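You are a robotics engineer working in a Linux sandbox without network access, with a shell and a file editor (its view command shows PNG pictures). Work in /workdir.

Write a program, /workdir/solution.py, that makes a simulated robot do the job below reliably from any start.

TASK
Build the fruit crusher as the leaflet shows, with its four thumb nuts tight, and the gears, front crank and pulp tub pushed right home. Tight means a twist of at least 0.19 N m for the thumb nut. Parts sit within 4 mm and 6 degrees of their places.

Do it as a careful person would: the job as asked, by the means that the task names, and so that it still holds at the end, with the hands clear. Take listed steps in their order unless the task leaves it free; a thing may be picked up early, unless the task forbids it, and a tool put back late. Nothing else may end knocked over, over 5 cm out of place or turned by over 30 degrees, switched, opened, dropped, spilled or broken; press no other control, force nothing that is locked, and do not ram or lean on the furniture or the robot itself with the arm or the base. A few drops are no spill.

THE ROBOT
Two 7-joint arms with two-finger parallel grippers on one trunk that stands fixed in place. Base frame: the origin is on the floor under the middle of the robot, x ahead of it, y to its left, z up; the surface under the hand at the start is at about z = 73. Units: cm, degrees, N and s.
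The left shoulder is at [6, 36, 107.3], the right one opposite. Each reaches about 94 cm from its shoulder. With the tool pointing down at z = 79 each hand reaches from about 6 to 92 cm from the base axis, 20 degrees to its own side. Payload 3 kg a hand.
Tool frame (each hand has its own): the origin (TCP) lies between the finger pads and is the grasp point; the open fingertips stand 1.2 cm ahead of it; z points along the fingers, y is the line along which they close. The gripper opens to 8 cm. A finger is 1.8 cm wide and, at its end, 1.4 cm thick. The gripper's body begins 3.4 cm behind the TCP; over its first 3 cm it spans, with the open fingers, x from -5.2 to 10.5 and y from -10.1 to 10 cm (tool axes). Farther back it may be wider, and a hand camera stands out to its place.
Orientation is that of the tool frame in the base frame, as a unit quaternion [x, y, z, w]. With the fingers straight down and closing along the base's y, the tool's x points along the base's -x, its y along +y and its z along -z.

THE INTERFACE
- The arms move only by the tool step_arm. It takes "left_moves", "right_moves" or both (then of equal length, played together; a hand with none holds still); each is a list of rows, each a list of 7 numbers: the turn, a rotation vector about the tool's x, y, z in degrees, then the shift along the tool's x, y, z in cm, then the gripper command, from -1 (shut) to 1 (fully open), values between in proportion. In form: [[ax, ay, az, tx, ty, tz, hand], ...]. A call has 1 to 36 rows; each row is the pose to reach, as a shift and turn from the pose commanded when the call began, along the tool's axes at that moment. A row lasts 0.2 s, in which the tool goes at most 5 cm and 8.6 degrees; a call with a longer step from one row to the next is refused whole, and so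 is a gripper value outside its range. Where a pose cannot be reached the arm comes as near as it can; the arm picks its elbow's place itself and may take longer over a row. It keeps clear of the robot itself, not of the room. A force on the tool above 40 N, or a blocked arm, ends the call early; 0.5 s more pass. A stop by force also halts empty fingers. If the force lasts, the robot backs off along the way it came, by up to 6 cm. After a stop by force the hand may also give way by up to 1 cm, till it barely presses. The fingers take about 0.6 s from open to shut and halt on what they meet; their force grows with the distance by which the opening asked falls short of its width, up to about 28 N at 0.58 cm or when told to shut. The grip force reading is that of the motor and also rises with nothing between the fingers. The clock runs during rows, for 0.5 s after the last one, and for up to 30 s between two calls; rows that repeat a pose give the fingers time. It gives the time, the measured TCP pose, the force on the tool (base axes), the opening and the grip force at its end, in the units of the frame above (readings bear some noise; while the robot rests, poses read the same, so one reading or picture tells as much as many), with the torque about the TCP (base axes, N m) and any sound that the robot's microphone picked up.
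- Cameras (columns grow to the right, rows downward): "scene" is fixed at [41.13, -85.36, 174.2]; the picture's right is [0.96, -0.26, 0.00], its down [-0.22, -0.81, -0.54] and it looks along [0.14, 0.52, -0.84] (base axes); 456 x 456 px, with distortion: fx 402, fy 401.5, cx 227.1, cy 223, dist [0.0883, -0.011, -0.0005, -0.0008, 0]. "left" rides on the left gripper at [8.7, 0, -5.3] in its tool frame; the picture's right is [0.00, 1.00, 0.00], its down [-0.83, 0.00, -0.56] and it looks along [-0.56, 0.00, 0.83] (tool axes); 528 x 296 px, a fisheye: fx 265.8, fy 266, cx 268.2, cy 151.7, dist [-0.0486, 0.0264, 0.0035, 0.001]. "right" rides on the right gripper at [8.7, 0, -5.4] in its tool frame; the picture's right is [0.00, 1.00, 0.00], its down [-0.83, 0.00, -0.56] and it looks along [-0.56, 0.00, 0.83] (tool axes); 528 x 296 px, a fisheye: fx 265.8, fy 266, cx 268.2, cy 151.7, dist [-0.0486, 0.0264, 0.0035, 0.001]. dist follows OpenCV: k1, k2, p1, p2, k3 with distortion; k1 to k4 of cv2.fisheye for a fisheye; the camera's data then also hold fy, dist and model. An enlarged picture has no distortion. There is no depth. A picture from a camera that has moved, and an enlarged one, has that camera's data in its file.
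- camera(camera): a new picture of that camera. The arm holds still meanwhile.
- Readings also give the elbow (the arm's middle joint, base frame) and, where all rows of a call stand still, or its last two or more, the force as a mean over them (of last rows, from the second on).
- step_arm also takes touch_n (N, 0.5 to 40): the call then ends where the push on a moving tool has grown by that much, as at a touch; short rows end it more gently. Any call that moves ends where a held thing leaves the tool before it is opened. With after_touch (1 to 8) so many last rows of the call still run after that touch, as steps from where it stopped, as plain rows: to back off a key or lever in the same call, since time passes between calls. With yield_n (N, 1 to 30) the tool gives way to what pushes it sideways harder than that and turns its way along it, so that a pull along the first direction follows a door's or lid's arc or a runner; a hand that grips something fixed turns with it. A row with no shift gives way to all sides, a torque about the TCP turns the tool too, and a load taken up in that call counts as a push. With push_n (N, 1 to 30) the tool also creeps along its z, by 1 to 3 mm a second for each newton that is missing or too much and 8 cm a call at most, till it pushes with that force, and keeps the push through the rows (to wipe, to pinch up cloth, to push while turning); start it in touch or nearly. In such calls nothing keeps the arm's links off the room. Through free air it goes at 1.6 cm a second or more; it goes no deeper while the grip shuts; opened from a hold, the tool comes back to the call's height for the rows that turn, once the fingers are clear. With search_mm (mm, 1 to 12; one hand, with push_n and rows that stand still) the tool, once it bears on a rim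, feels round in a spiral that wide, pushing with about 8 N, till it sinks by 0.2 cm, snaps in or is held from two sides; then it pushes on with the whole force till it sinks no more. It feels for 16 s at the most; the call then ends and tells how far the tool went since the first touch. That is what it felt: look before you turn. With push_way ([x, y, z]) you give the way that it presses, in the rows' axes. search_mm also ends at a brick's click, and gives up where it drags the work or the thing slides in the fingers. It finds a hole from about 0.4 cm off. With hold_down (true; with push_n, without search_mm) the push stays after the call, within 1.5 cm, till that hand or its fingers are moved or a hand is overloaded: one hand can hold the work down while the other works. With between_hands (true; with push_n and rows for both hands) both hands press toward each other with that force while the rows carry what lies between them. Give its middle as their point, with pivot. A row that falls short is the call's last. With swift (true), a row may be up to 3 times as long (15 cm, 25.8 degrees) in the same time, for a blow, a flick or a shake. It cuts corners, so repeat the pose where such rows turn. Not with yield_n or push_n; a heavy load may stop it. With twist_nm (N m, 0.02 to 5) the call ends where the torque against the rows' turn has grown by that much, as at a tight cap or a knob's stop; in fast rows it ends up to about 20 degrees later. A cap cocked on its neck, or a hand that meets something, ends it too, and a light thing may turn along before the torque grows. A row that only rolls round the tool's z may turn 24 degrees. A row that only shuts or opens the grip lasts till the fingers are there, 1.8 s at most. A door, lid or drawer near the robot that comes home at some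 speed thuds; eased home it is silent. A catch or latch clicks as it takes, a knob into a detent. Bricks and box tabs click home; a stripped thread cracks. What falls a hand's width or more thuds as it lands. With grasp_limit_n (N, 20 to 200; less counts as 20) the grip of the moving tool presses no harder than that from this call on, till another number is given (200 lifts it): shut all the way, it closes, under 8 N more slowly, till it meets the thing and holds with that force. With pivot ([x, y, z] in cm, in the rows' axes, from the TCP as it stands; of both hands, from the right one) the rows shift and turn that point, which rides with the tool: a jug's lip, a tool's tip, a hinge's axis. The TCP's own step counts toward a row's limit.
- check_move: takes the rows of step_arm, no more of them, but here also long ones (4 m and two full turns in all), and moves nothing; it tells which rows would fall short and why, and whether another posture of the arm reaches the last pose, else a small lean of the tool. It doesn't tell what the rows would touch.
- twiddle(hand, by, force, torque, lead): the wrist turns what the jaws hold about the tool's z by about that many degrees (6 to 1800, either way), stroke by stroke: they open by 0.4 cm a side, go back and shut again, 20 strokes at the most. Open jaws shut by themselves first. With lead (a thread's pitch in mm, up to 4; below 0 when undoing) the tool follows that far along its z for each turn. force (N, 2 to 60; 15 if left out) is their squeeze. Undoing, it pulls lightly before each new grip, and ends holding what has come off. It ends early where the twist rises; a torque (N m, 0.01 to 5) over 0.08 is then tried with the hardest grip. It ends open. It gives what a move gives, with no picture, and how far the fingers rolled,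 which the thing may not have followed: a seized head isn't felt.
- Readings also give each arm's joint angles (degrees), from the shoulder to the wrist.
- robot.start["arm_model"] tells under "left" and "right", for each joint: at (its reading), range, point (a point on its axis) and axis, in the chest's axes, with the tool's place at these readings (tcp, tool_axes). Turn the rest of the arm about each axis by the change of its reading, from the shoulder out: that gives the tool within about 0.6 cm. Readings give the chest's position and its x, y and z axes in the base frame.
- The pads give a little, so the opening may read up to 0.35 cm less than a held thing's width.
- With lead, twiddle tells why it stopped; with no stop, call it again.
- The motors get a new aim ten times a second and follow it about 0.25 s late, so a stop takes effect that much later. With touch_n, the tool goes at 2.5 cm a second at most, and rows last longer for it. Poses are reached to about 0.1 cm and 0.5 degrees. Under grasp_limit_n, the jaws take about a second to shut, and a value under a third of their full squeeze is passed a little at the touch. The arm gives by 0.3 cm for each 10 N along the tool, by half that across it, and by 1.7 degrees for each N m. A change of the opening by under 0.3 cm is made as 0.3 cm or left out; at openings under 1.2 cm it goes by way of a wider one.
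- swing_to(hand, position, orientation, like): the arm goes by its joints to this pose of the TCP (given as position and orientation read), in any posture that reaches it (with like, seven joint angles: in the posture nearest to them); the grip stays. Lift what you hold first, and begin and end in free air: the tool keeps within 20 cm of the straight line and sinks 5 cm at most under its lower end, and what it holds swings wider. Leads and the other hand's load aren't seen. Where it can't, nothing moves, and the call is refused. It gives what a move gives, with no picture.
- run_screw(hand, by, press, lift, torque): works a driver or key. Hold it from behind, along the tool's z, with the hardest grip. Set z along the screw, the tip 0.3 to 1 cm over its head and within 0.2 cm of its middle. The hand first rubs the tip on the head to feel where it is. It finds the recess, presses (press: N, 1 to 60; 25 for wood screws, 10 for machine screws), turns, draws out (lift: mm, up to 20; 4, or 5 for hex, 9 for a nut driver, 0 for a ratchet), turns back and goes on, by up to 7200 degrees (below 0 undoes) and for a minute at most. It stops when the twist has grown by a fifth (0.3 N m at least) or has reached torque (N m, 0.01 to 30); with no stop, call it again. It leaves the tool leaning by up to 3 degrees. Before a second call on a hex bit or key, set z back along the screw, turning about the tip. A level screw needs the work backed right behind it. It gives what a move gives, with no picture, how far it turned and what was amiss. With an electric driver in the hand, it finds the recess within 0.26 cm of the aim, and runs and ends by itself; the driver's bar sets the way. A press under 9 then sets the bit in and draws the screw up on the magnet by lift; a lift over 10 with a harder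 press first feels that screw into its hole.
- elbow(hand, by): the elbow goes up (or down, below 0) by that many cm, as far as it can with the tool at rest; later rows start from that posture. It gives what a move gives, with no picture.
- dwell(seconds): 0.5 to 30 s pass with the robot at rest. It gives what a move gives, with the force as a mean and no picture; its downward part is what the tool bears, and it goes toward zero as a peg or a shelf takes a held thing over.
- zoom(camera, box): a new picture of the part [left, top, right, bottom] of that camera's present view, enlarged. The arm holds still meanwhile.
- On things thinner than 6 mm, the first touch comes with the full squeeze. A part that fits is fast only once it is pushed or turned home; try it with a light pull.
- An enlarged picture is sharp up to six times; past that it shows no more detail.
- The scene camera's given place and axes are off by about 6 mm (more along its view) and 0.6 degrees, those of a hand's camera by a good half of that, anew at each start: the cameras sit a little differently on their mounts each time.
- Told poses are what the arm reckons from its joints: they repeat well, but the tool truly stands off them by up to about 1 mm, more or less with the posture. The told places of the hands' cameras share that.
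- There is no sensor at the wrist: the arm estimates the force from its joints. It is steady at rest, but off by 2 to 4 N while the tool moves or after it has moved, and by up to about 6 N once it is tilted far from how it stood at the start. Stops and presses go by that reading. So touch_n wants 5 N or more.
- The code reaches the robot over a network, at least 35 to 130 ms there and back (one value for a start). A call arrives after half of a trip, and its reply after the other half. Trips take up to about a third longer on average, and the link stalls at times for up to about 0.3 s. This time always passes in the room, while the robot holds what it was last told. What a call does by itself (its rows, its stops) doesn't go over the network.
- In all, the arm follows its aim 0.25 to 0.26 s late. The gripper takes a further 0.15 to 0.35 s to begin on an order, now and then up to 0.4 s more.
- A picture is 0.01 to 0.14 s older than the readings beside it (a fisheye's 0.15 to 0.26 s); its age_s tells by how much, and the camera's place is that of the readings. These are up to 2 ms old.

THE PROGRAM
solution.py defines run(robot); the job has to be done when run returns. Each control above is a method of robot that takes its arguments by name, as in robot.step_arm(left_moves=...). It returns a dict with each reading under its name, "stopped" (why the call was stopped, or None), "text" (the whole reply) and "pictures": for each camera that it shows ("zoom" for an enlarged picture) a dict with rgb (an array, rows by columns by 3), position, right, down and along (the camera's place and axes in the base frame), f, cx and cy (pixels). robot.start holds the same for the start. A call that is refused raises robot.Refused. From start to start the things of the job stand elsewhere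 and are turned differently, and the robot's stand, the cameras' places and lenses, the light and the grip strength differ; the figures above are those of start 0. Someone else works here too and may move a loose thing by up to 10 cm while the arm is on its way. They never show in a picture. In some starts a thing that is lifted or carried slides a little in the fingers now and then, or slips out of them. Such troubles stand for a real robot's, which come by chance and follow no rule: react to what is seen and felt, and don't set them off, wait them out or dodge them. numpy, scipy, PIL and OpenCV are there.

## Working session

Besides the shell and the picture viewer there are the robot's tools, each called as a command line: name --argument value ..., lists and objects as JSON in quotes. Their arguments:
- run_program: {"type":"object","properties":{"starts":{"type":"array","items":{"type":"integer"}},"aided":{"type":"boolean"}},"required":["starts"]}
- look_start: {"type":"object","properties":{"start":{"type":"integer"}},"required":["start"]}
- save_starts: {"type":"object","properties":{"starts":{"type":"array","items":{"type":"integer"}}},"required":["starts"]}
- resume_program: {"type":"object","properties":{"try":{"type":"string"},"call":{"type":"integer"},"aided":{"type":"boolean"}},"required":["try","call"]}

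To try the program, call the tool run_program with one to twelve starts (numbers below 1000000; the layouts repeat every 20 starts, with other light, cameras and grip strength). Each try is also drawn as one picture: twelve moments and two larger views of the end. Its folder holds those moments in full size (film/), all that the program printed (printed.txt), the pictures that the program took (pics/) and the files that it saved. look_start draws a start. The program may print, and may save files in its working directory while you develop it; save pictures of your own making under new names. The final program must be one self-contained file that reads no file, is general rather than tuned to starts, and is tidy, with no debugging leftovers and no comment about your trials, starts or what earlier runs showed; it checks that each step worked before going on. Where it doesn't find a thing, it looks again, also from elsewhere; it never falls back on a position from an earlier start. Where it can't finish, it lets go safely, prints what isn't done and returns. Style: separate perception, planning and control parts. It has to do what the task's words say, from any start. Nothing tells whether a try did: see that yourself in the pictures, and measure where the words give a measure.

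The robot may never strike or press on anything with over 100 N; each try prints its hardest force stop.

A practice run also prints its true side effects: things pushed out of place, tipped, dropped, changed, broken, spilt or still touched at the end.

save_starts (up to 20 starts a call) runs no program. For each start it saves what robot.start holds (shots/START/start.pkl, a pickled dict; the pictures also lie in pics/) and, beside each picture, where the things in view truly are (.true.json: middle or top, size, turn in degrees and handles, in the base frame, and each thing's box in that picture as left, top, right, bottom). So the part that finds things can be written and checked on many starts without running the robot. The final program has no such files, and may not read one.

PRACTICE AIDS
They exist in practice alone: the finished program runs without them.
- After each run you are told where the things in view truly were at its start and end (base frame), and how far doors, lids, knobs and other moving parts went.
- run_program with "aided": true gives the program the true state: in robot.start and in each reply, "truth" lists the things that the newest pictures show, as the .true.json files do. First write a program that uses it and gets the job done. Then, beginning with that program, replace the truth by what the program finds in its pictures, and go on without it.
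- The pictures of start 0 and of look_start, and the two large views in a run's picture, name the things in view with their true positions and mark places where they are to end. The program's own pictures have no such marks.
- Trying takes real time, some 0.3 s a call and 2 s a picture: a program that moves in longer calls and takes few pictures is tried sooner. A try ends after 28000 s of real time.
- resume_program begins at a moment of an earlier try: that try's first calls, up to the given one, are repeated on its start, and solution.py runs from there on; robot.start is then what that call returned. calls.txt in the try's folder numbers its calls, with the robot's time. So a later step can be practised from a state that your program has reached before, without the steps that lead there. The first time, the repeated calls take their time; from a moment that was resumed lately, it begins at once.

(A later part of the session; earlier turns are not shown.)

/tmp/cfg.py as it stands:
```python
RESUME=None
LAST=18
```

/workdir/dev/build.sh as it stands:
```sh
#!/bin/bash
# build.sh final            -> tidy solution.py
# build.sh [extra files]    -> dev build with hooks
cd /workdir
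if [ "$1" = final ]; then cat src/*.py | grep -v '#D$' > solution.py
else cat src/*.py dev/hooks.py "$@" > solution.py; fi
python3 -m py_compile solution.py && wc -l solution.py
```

run_program --starts '[285,286,287,288,289,290,291,292]'

```text
start 285: the program ran to its end; ended at 2645 s after 921 calls; force stops 0; side effects: none; picture: runs/054_start285/film.png
truly, at the start (base frame, cm): bearing block middle [56.1, 17.0, 74.3], turned -124.0 degrees; bearing block middle [46.8, 22.7, 74.3], turned 125.0 degrees; bearing block middle [40.2, -16.4, 74.3], turned 150.0 degrees; bearing block middle [43.2, 7.4, 74.3], turned 9.0 degrees; fluted roller middle [55.4, -51.8, 76.6], turned 13.0 degrees; gear middle [37.0, -51.0, 77.1], turned -6.0 degrees; keeper bar middle [34.3, -16.3, 73.5], turned -6.0 degrees; fluted roller middle [63.5, -49.9, 76.6], turned -167.0 degrees; gear middle [36.4, -56.4, 77.1], turned -6.0 degrees; keeper bar middle [50.4, -30.7, 73.5], turned -96.0 degrees; crank middle [41.1, -40.9, 74.1], turned 10.0 degrees; hopper middle [63.4, 33.2, 76.9], turned -79.0 degrees; pulp tub middle [61.3, 2.3, 75.5], turned -91.0 degrees; thumb nut middle [43.5, 15.8, 74.6], turned -78.0 degrees; thumb nut middle [39.7, 21.2, 74.6], turned 17.0 degrees; thumb nut middle [38.6, 15.3, 74.6], turned -92.0 degrees
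truly, at the end (base frame, cm): bearing block middle [52.4, -9.4, 84.2], turned -90.0 degrees; bearing block middle [52.4, -20.6, 84.2], turned 90.0 degrees; bearing block middle [57.6, -20.6, 84.2], turned 90.0 degrees; bearing block middle [57.6, -9.4, 84.2], turned 90.0 degrees; fluted roller middle [52.4, -16.6, 84.5], turned 180.0 degrees; gear middle [57.6, -22.6, 84.5], turned 0.0 degrees; keeper bar middle [55.0, -9.5, 86.0], turned -90.0 degrees; fluted roller middle [57.6, -16.6, 84.5], turned 0.0 degrees; gear middle [52.4, -22.6, 84.5], turned 180.0 degrees; keeper bar middle [55.0, -20.6, 86.0], turned -90.0 degrees; crank middle [52.4, -27.3, 81.1], turned -35.0 degrees; hopper middle [55.1, -14.9, 91.4], turned -90.0 degrees; pulp tub middle [53.4, -15.1, 77.1], turned -90.0 degrees; thumb nut middle [63.5, -9.4, 88.1], turned -82.0 degrees; thumb nut middle [46.5, -20.6, 88.1], turned 79.0 degrees; thumb nut middle [46.5, -9.4, 88.1], turned -111.0 degrees
rear left bearing block: the part slipped out of the fingers
front left bearing block: the block is not where it was
front right bearing block: the part slipped out of the fingers
rear left thumb nut: the part slipped out of the fingers
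pulp tub: the part slipped out of the fingers
The fruit crusher is built.

start 286: the program ran to its end; ended at 2444 s after 843 calls; force stops 0; side effects: none; picture: runs/054_start286/film.png
truly, at the start (base frame, cm): bearing block middle [58.7, 13.2, 74.3], turned 118.0 degrees; bearing block middle [56.9, -0.2, 74.3], turned -1.0 degrees; bearing block middle [54.2, 6.5, 74.3], turned 158.0 degrees; bearing block middle [52.6, 34.9, 74.3], turned -97.0 degrees; fluted roller middle [63.3, -45.4, 76.6], turned 2.0 degrees; gear middle [52.7, -53.3, 77.1], turned 5.0 degrees; keeper bar middle [42.1, -19.0, 73.5], turned 2.0 degrees; fluted roller middle [71.7, -45.2, 76.6], turned -178.0 degrees; gear middle [53.2, -58.7, 77.1], turned 5.0 degrees; keeper bar middle [47.4, -16.3, 73.5], turned -4.0 degrees; crank middle [50.6, -33.7, 74.1], turned 9.0 degrees; hopper middle [78.9, 26.2, 76.9], turned -167.0 degrees; pulp tub middle [73.3, 6.8, 75.5], turned -176.0 degrees; thumb nut middle [59.4, 20.5, 74.6], turned 10.0 degrees; thumb nut middle [46.7, 23.4, 74.6], turned -65.0 degrees; thumb nut middle [48.8, 11.0, 74.6], turned -63.0 degrees
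truly, at the end (base frame, cm): bearing block middle [62.4, -9.4, 84.2], turned 90.0 degrees; bearing block middle [62.4, -20.6, 84.2], turned -90.0 degrees; bearing block middle [67.6, -20.6, 84.2], turned 90.0 degrees; bearing block middle [67.6, -9.4, 84.2], turned -90.0 degrees; fluted roller middle [62.4, -16.6, 84.5], turned 0.0 degrees; gear middle [67.6, -22.6, 84.5], turned 180.0 degrees; keeper bar middle [65.0, -9.4, 86.0], turned 90.0 degrees; fluted roller middle [67.6, -16.6, 84.5], turned 180.0 degrees; gear middle [62.5, -22.6, 84.5], turned -180.0 degrees; keeper bar middle [65.0, -20.7, 86.0], turned -90.0 degrees; crank middle [62.4, -27.2, 81.0], turned 170.0 degrees; hopper middle [64.9, -15.1, 91.4], turned 90.0 degrees; pulp tub middle [63.4, -15.0, 77.1], turned -90.0 degrees; thumb nut middle [56.5, -9.4, 88.1], turned 0.0 degrees; thumb nut middle [73.5, -9.4, 88.1], turned -72.0 degrees; thumb nut middle [73.5, -20.6, 88.1], turned -77.0 degrees
right keeper bar: something is in the hand's way
right keeper bar: the part slipped out of the fingers
front gear: the part slipped out of the fingers
crank: the part slipped out of the fingers
The fruit crusher is built.

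start 287: the program ran to its end; ended at 2668 s after 889 calls; force stops 0; side effects: none; picture: runs/054_start287/film.png
truly, at the start (base frame, cm): bearing block middle [46.4, 28.6, 74.3], turned 60.0 degrees; bearing block middle [35.9, 35.9, 74.3], turned 144.0 degrees; bearing block middle [34.2, -3.1, 74.3], turned -7.0 degrees; bearing block middle [67.7, 7.8, 74.3], turned 34.0 degrees; fluted roller middle [49.5, -44.2, 76.6], turned 5.0 degrees; gear middle [37.6, -44.7, 77.1], turned 8.0 degrees; keeper bar middle [27.7, -11.4, 73.5], turned 16.0 degrees; fluted roller middle [57.8, -43.6, 76.6], turned -175.0 degrees; gear middle [38.3, -50.1, 77.1], turned 8.0 degrees; keeper bar middle [54.3, -26.4, 73.5], turned -101.0 degrees; crank middle [35.6, -30.7, 74.1], turned -3.0 degrees; hopper middle [67.3, 29.6, 76.9], turned 157.0 degrees; pulp tub middle [47.3, 10.1, 75.5], turned -112.0 degrees; thumb nut middle [42.3, 37.5, 74.6], turned -79.0 degrees; thumb nut middle [36.2, 22.9, 74.6], turned -84.0 degrees; thumb nut middle [31.4, 21.9, 74.6], turned 78.0 degrees
truly, at the end (base frame, cm): bearing block middle [47.4, -15.6, 84.2], turned 90.0 degrees; bearing block middle [52.6, -4.4, 84.2], turned 90.0 degrees; bearing block middle [47.4, -4.4, 84.2], turned -90.0 degrees; bearing block middle [52.6, -15.6, 84.2], turned 90.0 degrees; fluted roller middle [47.4, -11.6, 84.5], turned 180.0 degrees; gear middle [52.6, -17.6, 84.5], turned 0.0 degrees; keeper bar middle [50.0, -4.4, 86.0], turned 90.0 degrees; fluted roller middle [52.6, -11.6, 84.5], turned 0.0 degrees; gear middle [47.4, -17.6, 84.5], turned 180.0 degrees; keeper bar middle [50.0, -15.6, 86.0], turned -90.0 degrees; crank middle [47.3, -22.2, 81.0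], turned 177.0 degrees; hopper middle [50.0, -10.0, 91.4], turned 90.0 degrees; pulp tub middle [48.4, -9.8, 77.1], turned -90.0 degrees; thumb nut middle [58.5, -4.4, 88.1], turned -98.0 degrees; thumb nut middle [41.5, -4.4, 88.1], turned -102.0 degrees; thumb nut middle [58.5, -15.6, 88.1], turned 72.0 degrees
front left bearing block: the part slipped out of the fingers
front left bearing block: the part slipped out of the fingers
front left bearing block: the part slipped out of the fingers
rear right bearing block: the part slipped out of the fingers
right keeper bar: the part slipped out of the fingers
The fruit crusher is built.

start 288: the program ran to its end; ended at 1953 s after 619 calls; force stops 0; side effects: none; picture: runs/054_start288/film.png
truly, at the start (base frame, cm): bearing block middle [49.1, 37.2, 74.3], turned 121.0 degrees; bearing block middle [45.7, 22.5, 74.3], turned -132.0 degrees; bearing block middle [30.6, 1.1, 74.3], turned -174.0 degrees; bearing block middle [42.4, 11.4, 74.3], turned 41.0 degrees; fluted roller middle [52.5, -40.1, 76.6], turned -9.0 degrees; gear middle [39.6, -43.6, 77.1], turned -1.0 degrees; keeper bar middle [35.2, -2.8, 73.5], turned -5.0 degrees; fluted roller middle [60.7, -41.4, 76.6], turned 171.0 degrees; gear middle [39.4, -49.0, 77.1], turned -1.0 degrees; keeper bar middle [39.5, -5.0, 73.5], turned 0.0 degrees; crank middle [50.3, -23.2, 74.1], turned 20.0 degrees; hopper middle [72.9, 34.3, 76.9], turned -160.0 degrees; pulp tub middle [58.8, 14.7, 75.5], turned 108.0 degrees; thumb nut middle [34.1, 34.0, 74.6], turned -86.0 degrees; thumb nut middle [32.5, 28.1, 74.6], turned -77.0 degrees; thumb nut middle [43.9, 29.4, 74.6], turned -90.0 degrees
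truly, at the end (base frame, cm): bearing block middle [57.6, 0.6, 84.2], turned 90.0 degrees; bearing block middle [52.4, 0.6, 84.2], turned -90.0 degrees; bearing block middle [52.4, -10.6, 84.2], turned -90.0 degrees; bearing block middle [57.6, -10.6, 84.2], turned 90.0 degrees; fluted roller middle [57.6, -6.6, 84.5], turned 0.0 degrees; gear middle [57.6, -12.6, 84.5], turned 0.0 degrees; keeper bar middle [55.0, 0.6, 86.0], turned -90.0 degrees; fluted roller middle [52.4, -6.6, 84.5], turned 180.0 degrees; gear middle [52.4, -12.6, 84.5], turned 180.0 degrees; keeper bar middle [55.0, -10.7, 86.0], turned 90.0 degrees; crank middle [52.3, -17.2, 81.0], turned 179.0 degrees; hopper middle [54.9, -5.1, 91.4], turned -90.0 degrees; pulp tub middle [53.4, -4.9, 77.1], turned -90.0 degrees; thumb nut middle [63.5, 0.6, 88.1], turned -93.0 degrees; thumb nut middle [63.5, -10.6, 88.1], turned 168.0 degrees; thumb nut middle [46.5, 0.6, 88.1], turned -106.0 degrees
The fruit crusher is built.

start 289: the program ran to its end; ended at 2303 s after 790 calls; force stops 1, the hardest at 40 N; side effects: none; picture: runs/054_start289/film.png
truly, at the start (base frame, cm): bearing block middle [51.4, 19.3, 74.3], turned -52.0 degrees; bearing block middle [47.3, 45.9, 74.3], turned 57.0 degrees; bearing block middle [32.6, 40.1, 74.3], turned -47.0 degrees; bearing block middle [33.6, -12.9, 74.3], turned -15.0 degrees; fluted roller middle [54.9, -35.1, 76.6], turned -14.0 degrees; gear middle [36.9, -41.8, 77.1], turned -10.0 degrees; keeper bar middle [31.3, 1.7, 73.5], turned -6.0 degrees; fluted roller middle [63.0, -37.2, 76.6], turned 166.0 degrees; gear middle [35.9, -47.1, 77.1], turned -10.0 degrees; keeper bar middle [50.5, -18.9, 73.5],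 turned 72.0 degrees; crank middle [38.7, -30.8, 74.1], turned 4.0 degrees; hopper middle [62.5, 37.8, 76.9], turned 41.0 degrees; pulp tub middle [67.5, 16.9, 75.5], turned -90.0 degrees; thumb nut middle [38.3, 39.1, 74.6], turned -91.0 degrees; thumb nut middle [41.2, 15.7, 74.6], turned 169.0 degrees; thumb nut middle [47.3, 12.1, 74.6], turned -99.0 degrees
truly, at the end (base frame, cm): bearing block middle [57.6, -10.6, 84.2], turned -90.0 degrees; bearing block middle [57.6, 0.6, 84.2], turned 90.0 degrees; bearing block middle [52.4, 0.6, 84.2], turned -90.0 degrees; bearing block middle [52.4, -10.6, 84.2], turned -90.0 degrees; fluted roller middle [57.5, -6.6, 84.5], turned 0.0 degrees; gear middle [57.5, -12.6, 84.5], turned 0.0 degrees; keeper bar middle [55.0, 0.5, 86.0], turned -90.0 degrees; fluted roller middle [52.4, -6.6, 84.5], turned 180.0 degrees; gear middle [52.4, -12.6, 84.6], turned 180.0 degrees; keeper bar middle [55.1, -10.6, 86.0], turned 90.0 degrees; crank middle [52.2, -17.2, 81.1], turned -176.0 degrees; hopper middle [54.9, -5.1, 91.4], turned 90.0 degrees; pulp tub middle [53.4, -4.9, 77.1], turned -90.0 degrees; thumb nut middle [63.5, 0.6, 88.1], turned -92.0 degrees; thumb nut middle [46.5, 0.6, 88.1], turned 30.0 degrees; thumb nut middle [46.5, -10.6, 88.1], turned -168.0 degrees
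front right bearing block: the part slipped out of the fingers
front right thumb nut: the left arm fell short stopped in row 6 (right hand): the arm was blocked; the commanded pose is now the measured one
front right thumb nut: the part slipped out of the fingers
front right thumb nut: the nut is not tight on its bar
front right thumb nut: the left arm fell short stopped in row 7 (right hand): the arm was blocked; the commanded pose is now the measured one
front right thumb nut: the left arm fell short stopped in row 4 (right hand): the arm was blocked; the commanded pose is now the measured one
The fruit crusher is built.

start 290: the program ran to its end; ended at 2307 s after 793 calls; force stops 0; side effects: none; picture: runs/054_start290/film.png
truly, at the start (base frame, cm): bearing block middle [45.8, 46.9, 74.3], turned 55.0 degrees; bearing block middle [51.2, 28.9, 74.3], turned 49.0 degrees; bearing block middle [44.4, 31.7, 74.3], turned -9.0 degrees; bearing block middle [38.2, 10.9, 74.3], turned 81.0 degrees; fluted roller middle [52.5, -34.7, 76.6], turned 8.0 degrees; gear middle [37.3, -40.6, 77.1], turned -2.0 degrees; keeper bar middle [34.4, -11.7, 73.5], turned -1.0 degrees; fluted roller middle [60.8, -33.5, 76.6], turned -172.0 degrees; gear middle [37.2, -46.0, 77.1], turned -2.0 degrees; keeper bar middle [40.5, -7.8, 73.5], turned -166.0 degrees; crank middle [40.4, -28.6, 74.1], turned -17.0 degrees; hopper middle [67.7, 35.2, 76.9], turned -120.0 degrees; pulp tub middle [53.6, 17.6, 75.5], turned -96.0 degrees; thumb nut middle [32.7, 37.1, 74.6], turned -94.0 degrees; thumb nut middle [38.4, 29.0, 74.6], turned -21.0 degrees; thumb nut middle [41.4, 23.8, 74.6], turned -146.0 degrees
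truly, at the end (base frame, cm): bearing block middle [57.6, 0.6, 84.2], turned 90.0 degrees; bearing block middle [57.6, -10.6, 84.2], turned 90.0 degrees; bearing block middle [52.4, 0.6, 84.2], turned 90.0 degrees; bearing block middle [52.4, -10.6, 84.2], turned 90.0 degrees; fluted roller middle [52.4, -6.6, 84.5], turned 180.0 degrees; gear middle [57.6, -12.6, 84.5], turned 0.0 degrees; keeper bar middle [55.0, 0.6, 86.0], turned -90.0 degrees; fluted roller middle [57.6, -6.6, 84.5], turned 0.0 degrees; gear middle [52.3, -12.6, 84.5], turned 180.0 degrees; keeper bar middle [54.9, -10.6, 86.0], turned -90.0 degrees; crank middle [52.2, -17.2, 81.0], turned -178.0 degrees; hopper middle [55.0, -5.1, 91.4], turned -90.0 degrees; pulp tub middle [53.4, -5.0, 77.1], turned -90.0 degrees; thumb nut middle [46.5, -10.6, 88.1], turned -55.0 degrees; thumb nut middle [63.5, 0.6, 88.1], turned -26.0 degrees; thumb nut middle [46.5, 0.6, 88.1], turned -177.0 degrees
front left bearing block: the part slipped out of the fingers
right keeper bar: something is in the hand's way
right keeper bar: the bar is not where it was
right keeper bar: the part slipped out of the fingers
rear left thumb nut: the part slipped out of the fingers
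The fruit crusher is built.

start 291: the program ran to its end; ended at 1987 s after 667 calls; force stops 0; side effects: none; picture: runs/054_start291/film.png
truly, at the start (base frame, cm): bearing block middle [46.9, 18.9, 74.3], turned -132.0 degrees; bearing block middle [53.5, 41.1, 74.3], turned 71.0 degrees; bearing block middle [44.1, 40.3, 74.3], turned -112.0 degrees; bearing block middle [51.3, 31.2, 74.3], turned -122.0 degrees; fluted roller middle [59.9, -33.9, 76.6], turned -2.0 degrees; gear middle [44.2, -43.5, 77.1], turned -31.0 degrees; keeper bar middle [36.3, -10.5, 73.5], turned -2.0 degrees; fluted roller middle [68.2, -34.2, 76.6], turned 178.0 degrees; gear middle [41.4, -48.1, 77.1], turned -31.0 degrees; keeper bar middle [53.7, -20.2, 73.5], turned -88.0 degrees; crank middle [41.7, -31.3, 74.1], turned -1.0 degrees; hopper middle [62.9, 30.4, 76.9], turned 90.0 degrees; pulp tub middle [66.9, 13.7, 75.5], turned -88.0 degrees; thumb nut middle [39.7, 34.4, 74.6], turned -83.0 degrees; thumb nut middle [53.0, 15.1, 74.6], turned -126.0 degrees; thumb nut middle [38.8, 20.6, 74.6], turned 17.0 degrees
truly, at the end (base frame, cm): bearing block middle [57.4, 0.6, 84.2], turned 90.0 degrees; bearing block middle [62.6, -10.6, 84.2], turned 90.0 degrees; bearing block middle [62.6, 0.6, 84.2], turned -90.0 degrees; bearing block middle [57.4, -10.6, 84.2], turned -90.0 degrees; fluted roller middle [62.6, -6.6, 84.5], turned 0.0 degrees; gear middle [62.6, -12.6, 84.5], turned 0.0 degrees; keeper bar middle [60.0, 0.6, 86.0], turned -90.0 degrees; fluted roller middle [57.4, -6.6, 84.5], turned 180.0 degrees; gear middle [57.3, -12.6, 84.5], turned 180.0 degrees; keeper bar middle [60.0, -10.6, 86.0], turned -90.0 degrees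; crank middle [57.6, -17.2, 81.0], turned 0.0 degrees; hopper middle [60.0, -5.1, 91.4], turned 90.0 degrees; pulp tub middle [58.4, -5.1, 77.1], turned -90.0 degrees; thumb nut middle [68.5, 0.6, 88.1], turned -96.0 degrees; thumb nut middle [68.5, -10.6, 88.1], turned -139.0 degrees; thumb nut middle [51.5, 0.6, 88.1], turned 5.0 degrees
The fruit crusher is built.

start 292: the program ran to its end; ended at 1999 s after 674 calls; force stops 0; side effects: none; picture: runs/054_start292/film.png
truly, at the start (base frame, cm): bearing block middle [33.9, 26.7, 74.3], turned 3.0 degrees; bearing block middle [40.6, 38.3, 74.3], turned 12.0 degrees; bearing block middle [63.7, 2.9, 74.3], turned 171.0 degrees; bearing block middle [62.2, -9.2, 74.3], turned 88.0 degrees; fluted roller middle [42.8, -37.8, 76.6], turned 5.0 degrees; gear middle [30.0, -42.5, 77.1], turned 19.0 degrees; keeper bar middle [47.1, -21.1, 73.5], turned -93.0 degrees; fluted roller middle [51.2, -37.0, 76.6], turned -175.0 degrees; gear middle [31.7, -47.6, 77.1], turned 19.0 degrees; keeper bar middle [26.6, -3.5, 73.5], turned 7.0 degrees; crank middle [30.0, -24.8, 74.1], turned -15.0 degrees; hopper middle [54.7, 36.3, 76.9], turned -122.0 degrees; pulp tub middle [41.7, 14.4, 75.5], turned -66.0 degrees; thumb nut middle [34.7, 38.5, 74.6], turned -106.0 degrees; thumb nut middle [27.1, 27.8, 74.6], turned -147.0 degrees; thumb nut middle [26.5, 19.5, 74.6], turned -69.0 degrees
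truly, at the end (base frame, cm): bearing block middle [47.6, 0.6, 84.2], turned 90.0 degrees; bearing block middle [42.4, -10.6, 84.2], turned 90.0 degrees; bearing block middle [42.4, 0.6, 84.2], turned 90.0 degrees; bearing block middle [47.6, -10.6, 84.2], turned 90.0 degrees; fluted roller middle [42.4, -6.6, 84.5], turned 180.0 degrees; gear middle [42.4, -12.6, 84.6], turned 180.0 degrees; keeper bar middle [45.0, -10.7, 86.0], turned -90.0 degrees; fluted roller middle [47.6, -6.6, 84.5], turned 0.0 degrees; keeper bar middle [45.1, 0.6, 86.0], turned -90.0 degrees; crank middle [42.4, -17.2, 81.1], turned -23.0 degrees; hopper middle [45.0, -5.0, 91.4], turned -90.0 degrees; pulp tub middle [43.4, -5.2, 77.1], turned -90.0 degrees; thumb nut middle [53.5, 0.6, 88.1], turned -123.0 degrees; thumb nut middle [36.5, 0.6, 88.1], turned -166.0 degrees; thumb nut middle [53.5, -10.6, 88.1], turned -79.0 degrees; thumb nut middle [36.5, -10.6, 88.1], turned 111.0 degrees
The fruit crusher is built.
```

```bash
cd /workdir; ls runs/054_start289 runs/054_start289/film; cat runs/054_start289/printed.txt; head -5 runs/054_start289/calls.txt; grep -n -i -E "block|stop" runs/054_start289/calls.txt | cut -c1-260 | head -40
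```

```text
runs/054_start289:
calls.txt
film
film.png
pics
printed.txt
solution.py

runs/054_start289/film:
00_0s.png
01_51s.png
02_88s.png
03_184s.png
04_287s.png
05_473s.png
06_668s.png
07_994s.png
08_1275s.png
09_1661s.png
10_1958s.png
11_2303s.png
front right bearing block: the part slipped out of the fingers
front right thumb nut: the left arm fell short stopped in row 6 (right hand): the arm was blocked; the commanded pose is now the measured one
front right thumb nut: the part slipped out of the fingers
front right thumb nut: the nut is not tight on its bar
front right thumb nut: the left arm fell short stopped in row 7 (right hand): the arm was blocked; the commanded pose is now the measured one
front right thumb nut: the left arm fell short stopped in row 4 (right hand): the arm was blocked; the commanded pose is now the measured one
The fruit crusher is built.
1 4.2 s step_arm
2 5.2 s elbow
3 7.1 s step_arm
4 8.1 s dwell
5 8.2 s zoom
```

View /workdir/runs/054_start289/film.png

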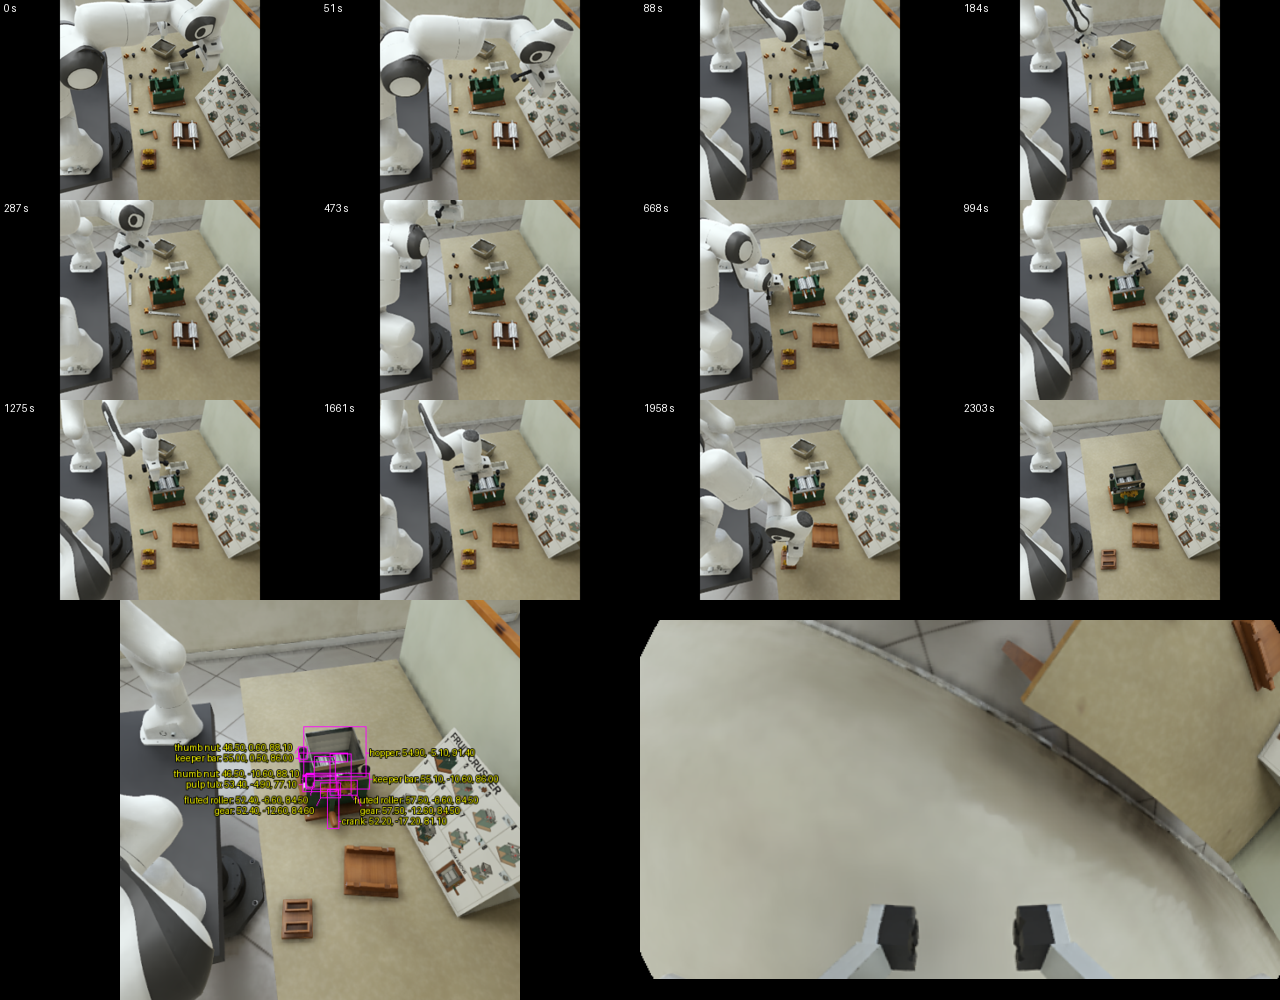

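```bash
cd /workdir && awk '$2>1250 && $2<1960' runs/054_start289/calls.txt | awk '{printf "%s:%s:%s ", $1,$2,substr($4,1,5)} END{print ""}'; grep -n "fell short" src/*.py; cat dev/hooks.py; cat dev/mk.sh
```

```text
471:1274.7:twidd 472:1275.5:step_ 473:1277.6:step_ 474:1278.7:dwell 475:1278.7:zoom 476:1284.7:step_ 477:1288.6:step_ 478:1292.6:step_ 479:1296.6:step_ 480:1297.6:elbow 481:1298.6:dwell 482:1298.7:zoom 483:1300.4:step_ 484:1302.9:step_ 485:1304.1:step_ 486:1304.8:step_ 487:1306.8:step_ 488:1307.8:dwell 489:1307.9:zoom 490:1312.7:step_ 491:1313.7:step_ 492:1314.7:dwell 493:1314.8:zoom 494:1316.6:step_ 495:1317.6:dwell 496:1317.7:zoom 497:1319.5:step_ 498:1323.1:step_ 499:1384.9:twidd 500:1385.6:step_ 501:1448.4:twidd 502:1449.1:step_ 503:1484.6:twidd 504:1485.3:step_ 505:1550.8:twidd 506:1551.8:step_ 507:1576.3:twidd 508:1577.0:step_ 509:1579.2:step_ 510:1580.3:dwell 511:1580.3:zoom 512:1584.9:step_ 513:1587.9:step_ 514:1589.7:elbow 515:1593.8:swing 516:1595.5:step_ 517:1597.0:dwell 518:1602.1:step_ 519:1603.1:elbow 520:1604.1:dwell 521:1604.2:zoom 522:1605.8:step_ 523:1608.3:step_ 524:1609.3:step_ 525:1610.0:step_ 526:1612.0:step_ 527:1613.0:dwell 528:1613.1:zoom 529:1614.8:step_ 530:1616.4:dwell 531:1617.5:step_ 532:1620.2:step_ 533:1621.0:elbow 534:1622.0:dwell 535:1622.1:zoom 536:1629.8:step_ 537:1630.8:dwell 538:1630.9:zoom 539:1633.0:step_ 540:1634.0:dwell 541:1634.0:zoom 542:1638.3:step_ 543:1639.4:dwell 544:1639.4:zoom 545:1646.8:step_ 546:1647.8:dwell 547:1647.9:zoom 548:1649.5:step_ 549:1652.0:step_ 550:1653.2:step_ 551:1653.9:step_ 552:1655.9:step_ 553:1656.9:dwell 554:1657.0:zoom 555:1661.0:step_ 556:1662.9:step_ 557:1664.1:elbow 558:1665.2:dwell 559:1665.2:zoom 560:1667.2:step_ 561:1668.2:dwell 562:1668.3:zoom 563:1670.3:step_ 564:1673.6:step_ 565:1735.3:twidd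 566:1736.4:step_ 567:1738.0:step_ 568:1739.0:dwell 569:1739.1:zoom 570:1741.1:dwell 571:1745.1:step_ 572:1747.0:step_ 573:1748.5:dwell 574:1752.3:step_ 575:1753.6:step_ 576:1755.1:dwell 577:1758.6:step_ 578:1762.0:step_ 579:1764.9:step_ 580:1766.2:elbow 581:1769.3:step_ 582:1835.7:twidd 583:1836.4:step_ 584:1859.4:twidd 585:1860.1:step_ 586:1926.0:twidd 587:1926.7:step_ 588:1928.9:step_ 589:1930.0:dwell 590:1930.0:zoom 591:1932.5:step_ 592:1933.3:elbow 593:1934.4:dwell 594:1934.4:zoom 595:1937.7:step_ 596:1938.9:elbow 597:1940.0:dwell 598:1940.0:zoom 599:1941.9:step_ 600:1943.2:elbow 601:1944.2:dwell 602:1944.2:zoom 603:1948.4:step_ 604:1949.4:dwell 605:1949.5:zoom 606:1951.2:step_ 607:1953.7:step_ 608:1954.8:step_ 609:1955.6:step_ 610:1957.6:step_ 611:1958.6:dwell 612:1958.7:zoom 
src/50_control.py:80:                raise Setback(f"the {self.side} arm fell short {self.stopped}")


# ---------------------------------------------------------------- dev hooks
import time as _time, pickle as _pickle, os as _os
np.set_printoptions(suppress=True, linewidth=200, precision=2)
_CALLS = [0]
_T0 = _time.time()
def note(*a):
    with open('log.txt', 'a') as f: print(f'[{_CALLS[0]} {_time.time()-_T0:.0f}s]', *[np.round(x, 3) if isinstance(x, (float, np.floating)) else x for x in a], file=f)
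def keep_view(arm, view):
    view.call = _CALLS[0]
    with open('views.pkl', 'ab') as f:
        _pickle.dump(dict(call=_CALLS[0], side=arm.side, tool=arm.tool, opening=arm.opening, correction=arm.correction, told=view.told, truth=_TRUTH[0]), f)
_TRUTH = [None]
class Logged:
    def __init__(s, robot): s._r = robot; s.start = robot.start; s.Refused = robot.Refused
    def __getattr__(s, name):
        if name.startswith('_'): raise AttributeError(name)
        def call(**kw):
            try: r = getattr(s._r, name)(**kw)
            except s.Refused as e:
                note('  REFUSED', name, e); raise
            _CALLS[0] += 1
            if r.get('truth') is not None: _TRUTH[0] = r['truth']
            h = kw.get('hand') or kw.get('camera') or ('left' if 'left_moves' in kw else 'right')
            o = {k: v for k, v in kw.items() if not k.endswith('_moves') and k not in ('hand', 'box', 'camera')}
            if name == 'zoom' or h + '_position' not in r: note('  .', name, h[0], r['text'][:300] if name == 'check_move' else '')
            else:
                rows = kw.get(h + '_moves', [])
                note('  .', name, h[0], len(rows), np.array(rows[-1]) if rows else '', o or '', 'p', np.array(r[h + '_position']), 'F', np.array(r[h + '_force']).round(1), 'M', np.array(r[h + '_moment']),
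                     'w', r[h + '_gripper_width'], 'g', r[h + '_grasp_force'], 'j', np.array(r[h + '_joint angles']).round().astype(int), r['stopped'] or '')
                extra = [l for l in r['text'].split('\n') if l.strip() and not l.startswith(('left_', 'right_', 'chest', 'time', 'truth', 'left joints', 'right joints'))]
                if extra: note('    T', ' | '.join(extra)[:500])
            return r
        return call
def show(view, items, others=(), txt=''):
    im = np.ascontiguousarray(view.rgb[:, :, ::-1])
    for k, (sh, T) in enumerate(items):
        px = view.edges_of(sh, T, [o for j, o in enumerate(items) if j != k] + list(others))[1]
        for p in px: cv2.circle(im, tuple(np.round(p * 16).astype(int)), 10, (255, 0, 255) if k == 0 else (0, 255, 255), -1, cv2.LINE_AA, 4)
    cv2.putText(im, txt, (3, 520), 0, 0.6, (0, 0, 255), 2)
    cv2.imwrite(f'o{_CALLS[0]:04d}.jpg', im, [cv2.IMWRITE_JPEG_QUALITY, 88])
    names = {id(v): k for k, v in SHAPES.items()}
    with open('shown.pkl', 'ab') as f:
        _pickle.dump(dict(call=view.call, txt=txt, items=[(names.get(id(s)), T) for s, T in items], others=[(names.get(id(s)), T) for s, T in others]), f)
#!/bin/bash
# mk.sh LAST [run step]  -> dev build, optionally resuming at a step of a run
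cd /workdir
if [ -n "$2" ]; then f=$(ls runs/$2*/state_$(printf %02d $3)_*.pkl | tail -1); echo "RESUME='$(base64 -w0 $f)'" > /tmp/cfg.py; echo $f; else echo "RESUME=None" > /tmp/cfg.py; fi
echo "LAST=$1" >> /tmp/cfg.py
dev/build.sh /tmp/cfg.py dev/x_run.py $EXTRA
```

```bash
cd /workdir && cat src/50_control.py
```

```text
# ======================================================================================
# Control
# ======================================================================================

class Setback(Exception):
    """A step went wrong in a way that another attempt may mend."""


class Missing(Setback):
    """A search of the whole table has not turned up a thing."""


class Arm:
    """One arm with its gripper and camera."""

    ROW_CM, ROW_DEGREES, ROWS_PER_CALL = 4.8, 8.2, 20

    def __init__(self, robot, side):
        self.robot, self.side = robot, side
        start = robot.start
        chest = from_axes(start["chest position"], start["chest axes"])
        self.kinematics = Kinematics(start["arm_model"][side], chest)
        self.read(start)
        self.lens = {key: start["pictures"][side][key] for key in ("f", "cx", "cy")}
        self.mount = inverse(self.tool) @ View(start["pictures"][side], self.tool, self.opening).told
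        self.correction = np.zeros(6)
        self.jaws = min(8.0, self.opening)
        self.missed = []

    def read(self, reply):
        self.tool = shift(*reply[f"{self.side}_position"])
        self.tool[:3, :3] = Rotation.from_quat(reply[f"{self.side}_orientation"]).as_matrix()
        self.force = np.array(reply[f"{self.side}_force"], float)
        self.opening = float(reply[f"{self.side}_gripper_width"])
        self.joints = np.array(reply[f"{self.side}_joint angles"], float)
        self.stopped = reply["stopped"] or ""
        # The shoulder has two sets of angles for each posture; the flipped one is near its limits.
        self.flipped = abs(self.joints[2]) > 90
        if self.flipped:
            self.joints[:3] = wrap(self.joints[:3] * [1, -1, 1] + [180, 0, 180])

    def play(self, poses, **options):
        """Runs one row for each pose."""
        rows = [[*np.roll(to_twist(inverse(self.tool) @ pose), 3).tolist(), self.jaws / 4 - 1]
                for pose in poses]
        self.read(self.robot.step_arm(**{f"{self.side}_moves": rows}, **options))
        if "left the tool" in self.stopped:
            raise Setback("the part slipped out of the fingers")

    def paced(self, waypoints, pace):
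        """One pose a row along the waypoints, easing in and out; `pace` 1 is full speed."""
        points = [self.tool, *waypoints]
        legs = [max(np.divide(gap(a, b), (self.ROW_CM, self.ROW_DEGREES))) + 1e-6
                for a, b in zip(points, points[1:])]
        ends = np.cumsum(legs)
        count = int(np.ceil(ends[-1] / pace + 1.5))
        steps = np.minimum(1, 0.4 * np.minimum(np.arange(count) + 1, count - np.arange(count)))
        poses = []
        for reached in np.cumsum(steps) / steps.sum() * ends[-1]:
            leg = min(np.searchsorted(ends, reached), len(legs) - 1)
            poses.append(blend(points[leg + 1], points[leg], (ends[leg] - reached) / legs[leg]))
        return poses

    def short_of(self, pose):
        """How far the tool is from a pose, four degrees counting as a cm."""
        return max(np.divide(gap(self.tool, pose), (1, 4)))

    def follow(self, waypoints, pace=1.0, tolerance=0.5):
        """Moves through free air."""
        poses = self.paced(waypoints, pace)
        parts = np.array_split(poses, -(-len(poses) // self.ROWS_PER_CALL))
        for part in parts:
            self.play(self.paced(part, pace) + [part[-1]])
            if not self.stopped and self.short_of(part[-1]) > 0.5:
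                self.play(self.paced(part[-1:], pace)[:36])
            if self.stopped or self.short_of(part[-1]) > (tolerance if part is parts[-1] else 3):
                self.missed.append(poses[-1])
                raise Setback(f"the {self.side} arm fell short {self.stopped}")

    def creep(self, waypoints, speed=1.0, touch=10):
        """Moves at `speed` cm/s until it meets `touch` newtons. Tells whether it got through."""
        poses = []
        for start, goal in zip([self.tool, *waypoints], waypoints):
            distance, angle = gap(start, goal)
            count = int(np.clip(np.ceil(max(distance, angle / 8) / (0.2 * speed)),
                                1, 36 // len(waypoints)))
            poses += [blend(start, goal, (k + 1) / count) for k in range(count)]
        self.play(poses, touch_n=touch)
        if not self.stopped and gap(self.tool, poses[-1])[0] > 0.25:
            self.play([self.tool @ inverse(poses[-1]) @ self.tool])
            return False
        return not self.stopped

    def close_in(self, pose, touch=10):
        """Goes the last bit to a pose among things."""
        if not self.creep([pose], 2.0, touch) and self.short_of(pose) > 0.25:
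            self.missed.append(pose)
            raise Setback("something is in the hand's way")

    def set_jaws(self, opening):
        self.jaws = float(np.clip(opening, 0, 8))
        self.play([self.tool])

    def screw(self, torque, pitch_mm, drop, opening):
        """Runs the nut between the jaws down by `drop`. Tells whether it met the torque twice.

        The hand drifts as it twiddles, so it is set back on the nut between the rounds.
        """
        top, sunk, met = self.tool[:3, 3], 0, 0
        for _ in range(8):
            reply = self.robot.twiddle(hand=self.side, by=540 if met else 1260, force=18,
                                       torque=torque, lead=pitch_mm)
            self.read(reply)
            self.jaws = opening
            met += "torque" in self.stopped
            if met == 2 or (self.stopped and "torque" not in self.stopped):
                break
            sunk = min(drop, sunk + reply["fingers rolled"] / 360 * pitch_mm / 10)
            self.creep([shift(*top - sunk * Z - self.tool[:3, 3]) @ self.tool], 2.0)
        self.set_jaws(opening)
        return met == 2

    def raise_elbow(self):
        self.read(self.robot.elbow(hand=self.side, by=30))

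    def unwind(self):
        """Swings the joints back to their usual posture. The hand must be well in the clear."""
        self.read(self.robot.swing_to(
            hand=self.side, position=self.tool[:3, 3].tolist(),
            orientation=Rotation.from_matrix(self.tool[:3, :3]).as_quat().tolist(),
            like=self.kinematics.solve([self.tool])[0][0].tolist()))

    def picture(self, point, radius):
        """An enlarged view of a ball about the point; its eye is reckoned from the tool's reading."""
        local = apply(inverse(self.tool @ self.mount), point)
        off_axis = np.arctan2(np.linalg.norm(local[:2]), local[2])
        column, row = unit(local[:2]) * off_axis * self.lens["f"] + [self.lens["cx"], self.lens["cy"]]
        half = np.clip(np.arctan2(radius, np.linalg.norm(local)) * self.lens["f"], 44, 205)
        column, row = np.clip(column, half + 1, 527 - half), np.clip(row, 9, 287)
        area = [float(v) for v in (column - half, row - 8, column + half, row + 8)]
        self.read(self.robot.dwell(seconds=0.5))
        reply = self.robot.zoom(camera=self.side, box=area)
        picture = dict(reply["pictures"]["zoom"], position=(self.tool @ self.mount)[:3, 3])
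        view = View(picture, self.tool, self.opening)
        view.pose = view.corrected(self.correction)
        keep_view(self, view)  #D
        return view
```

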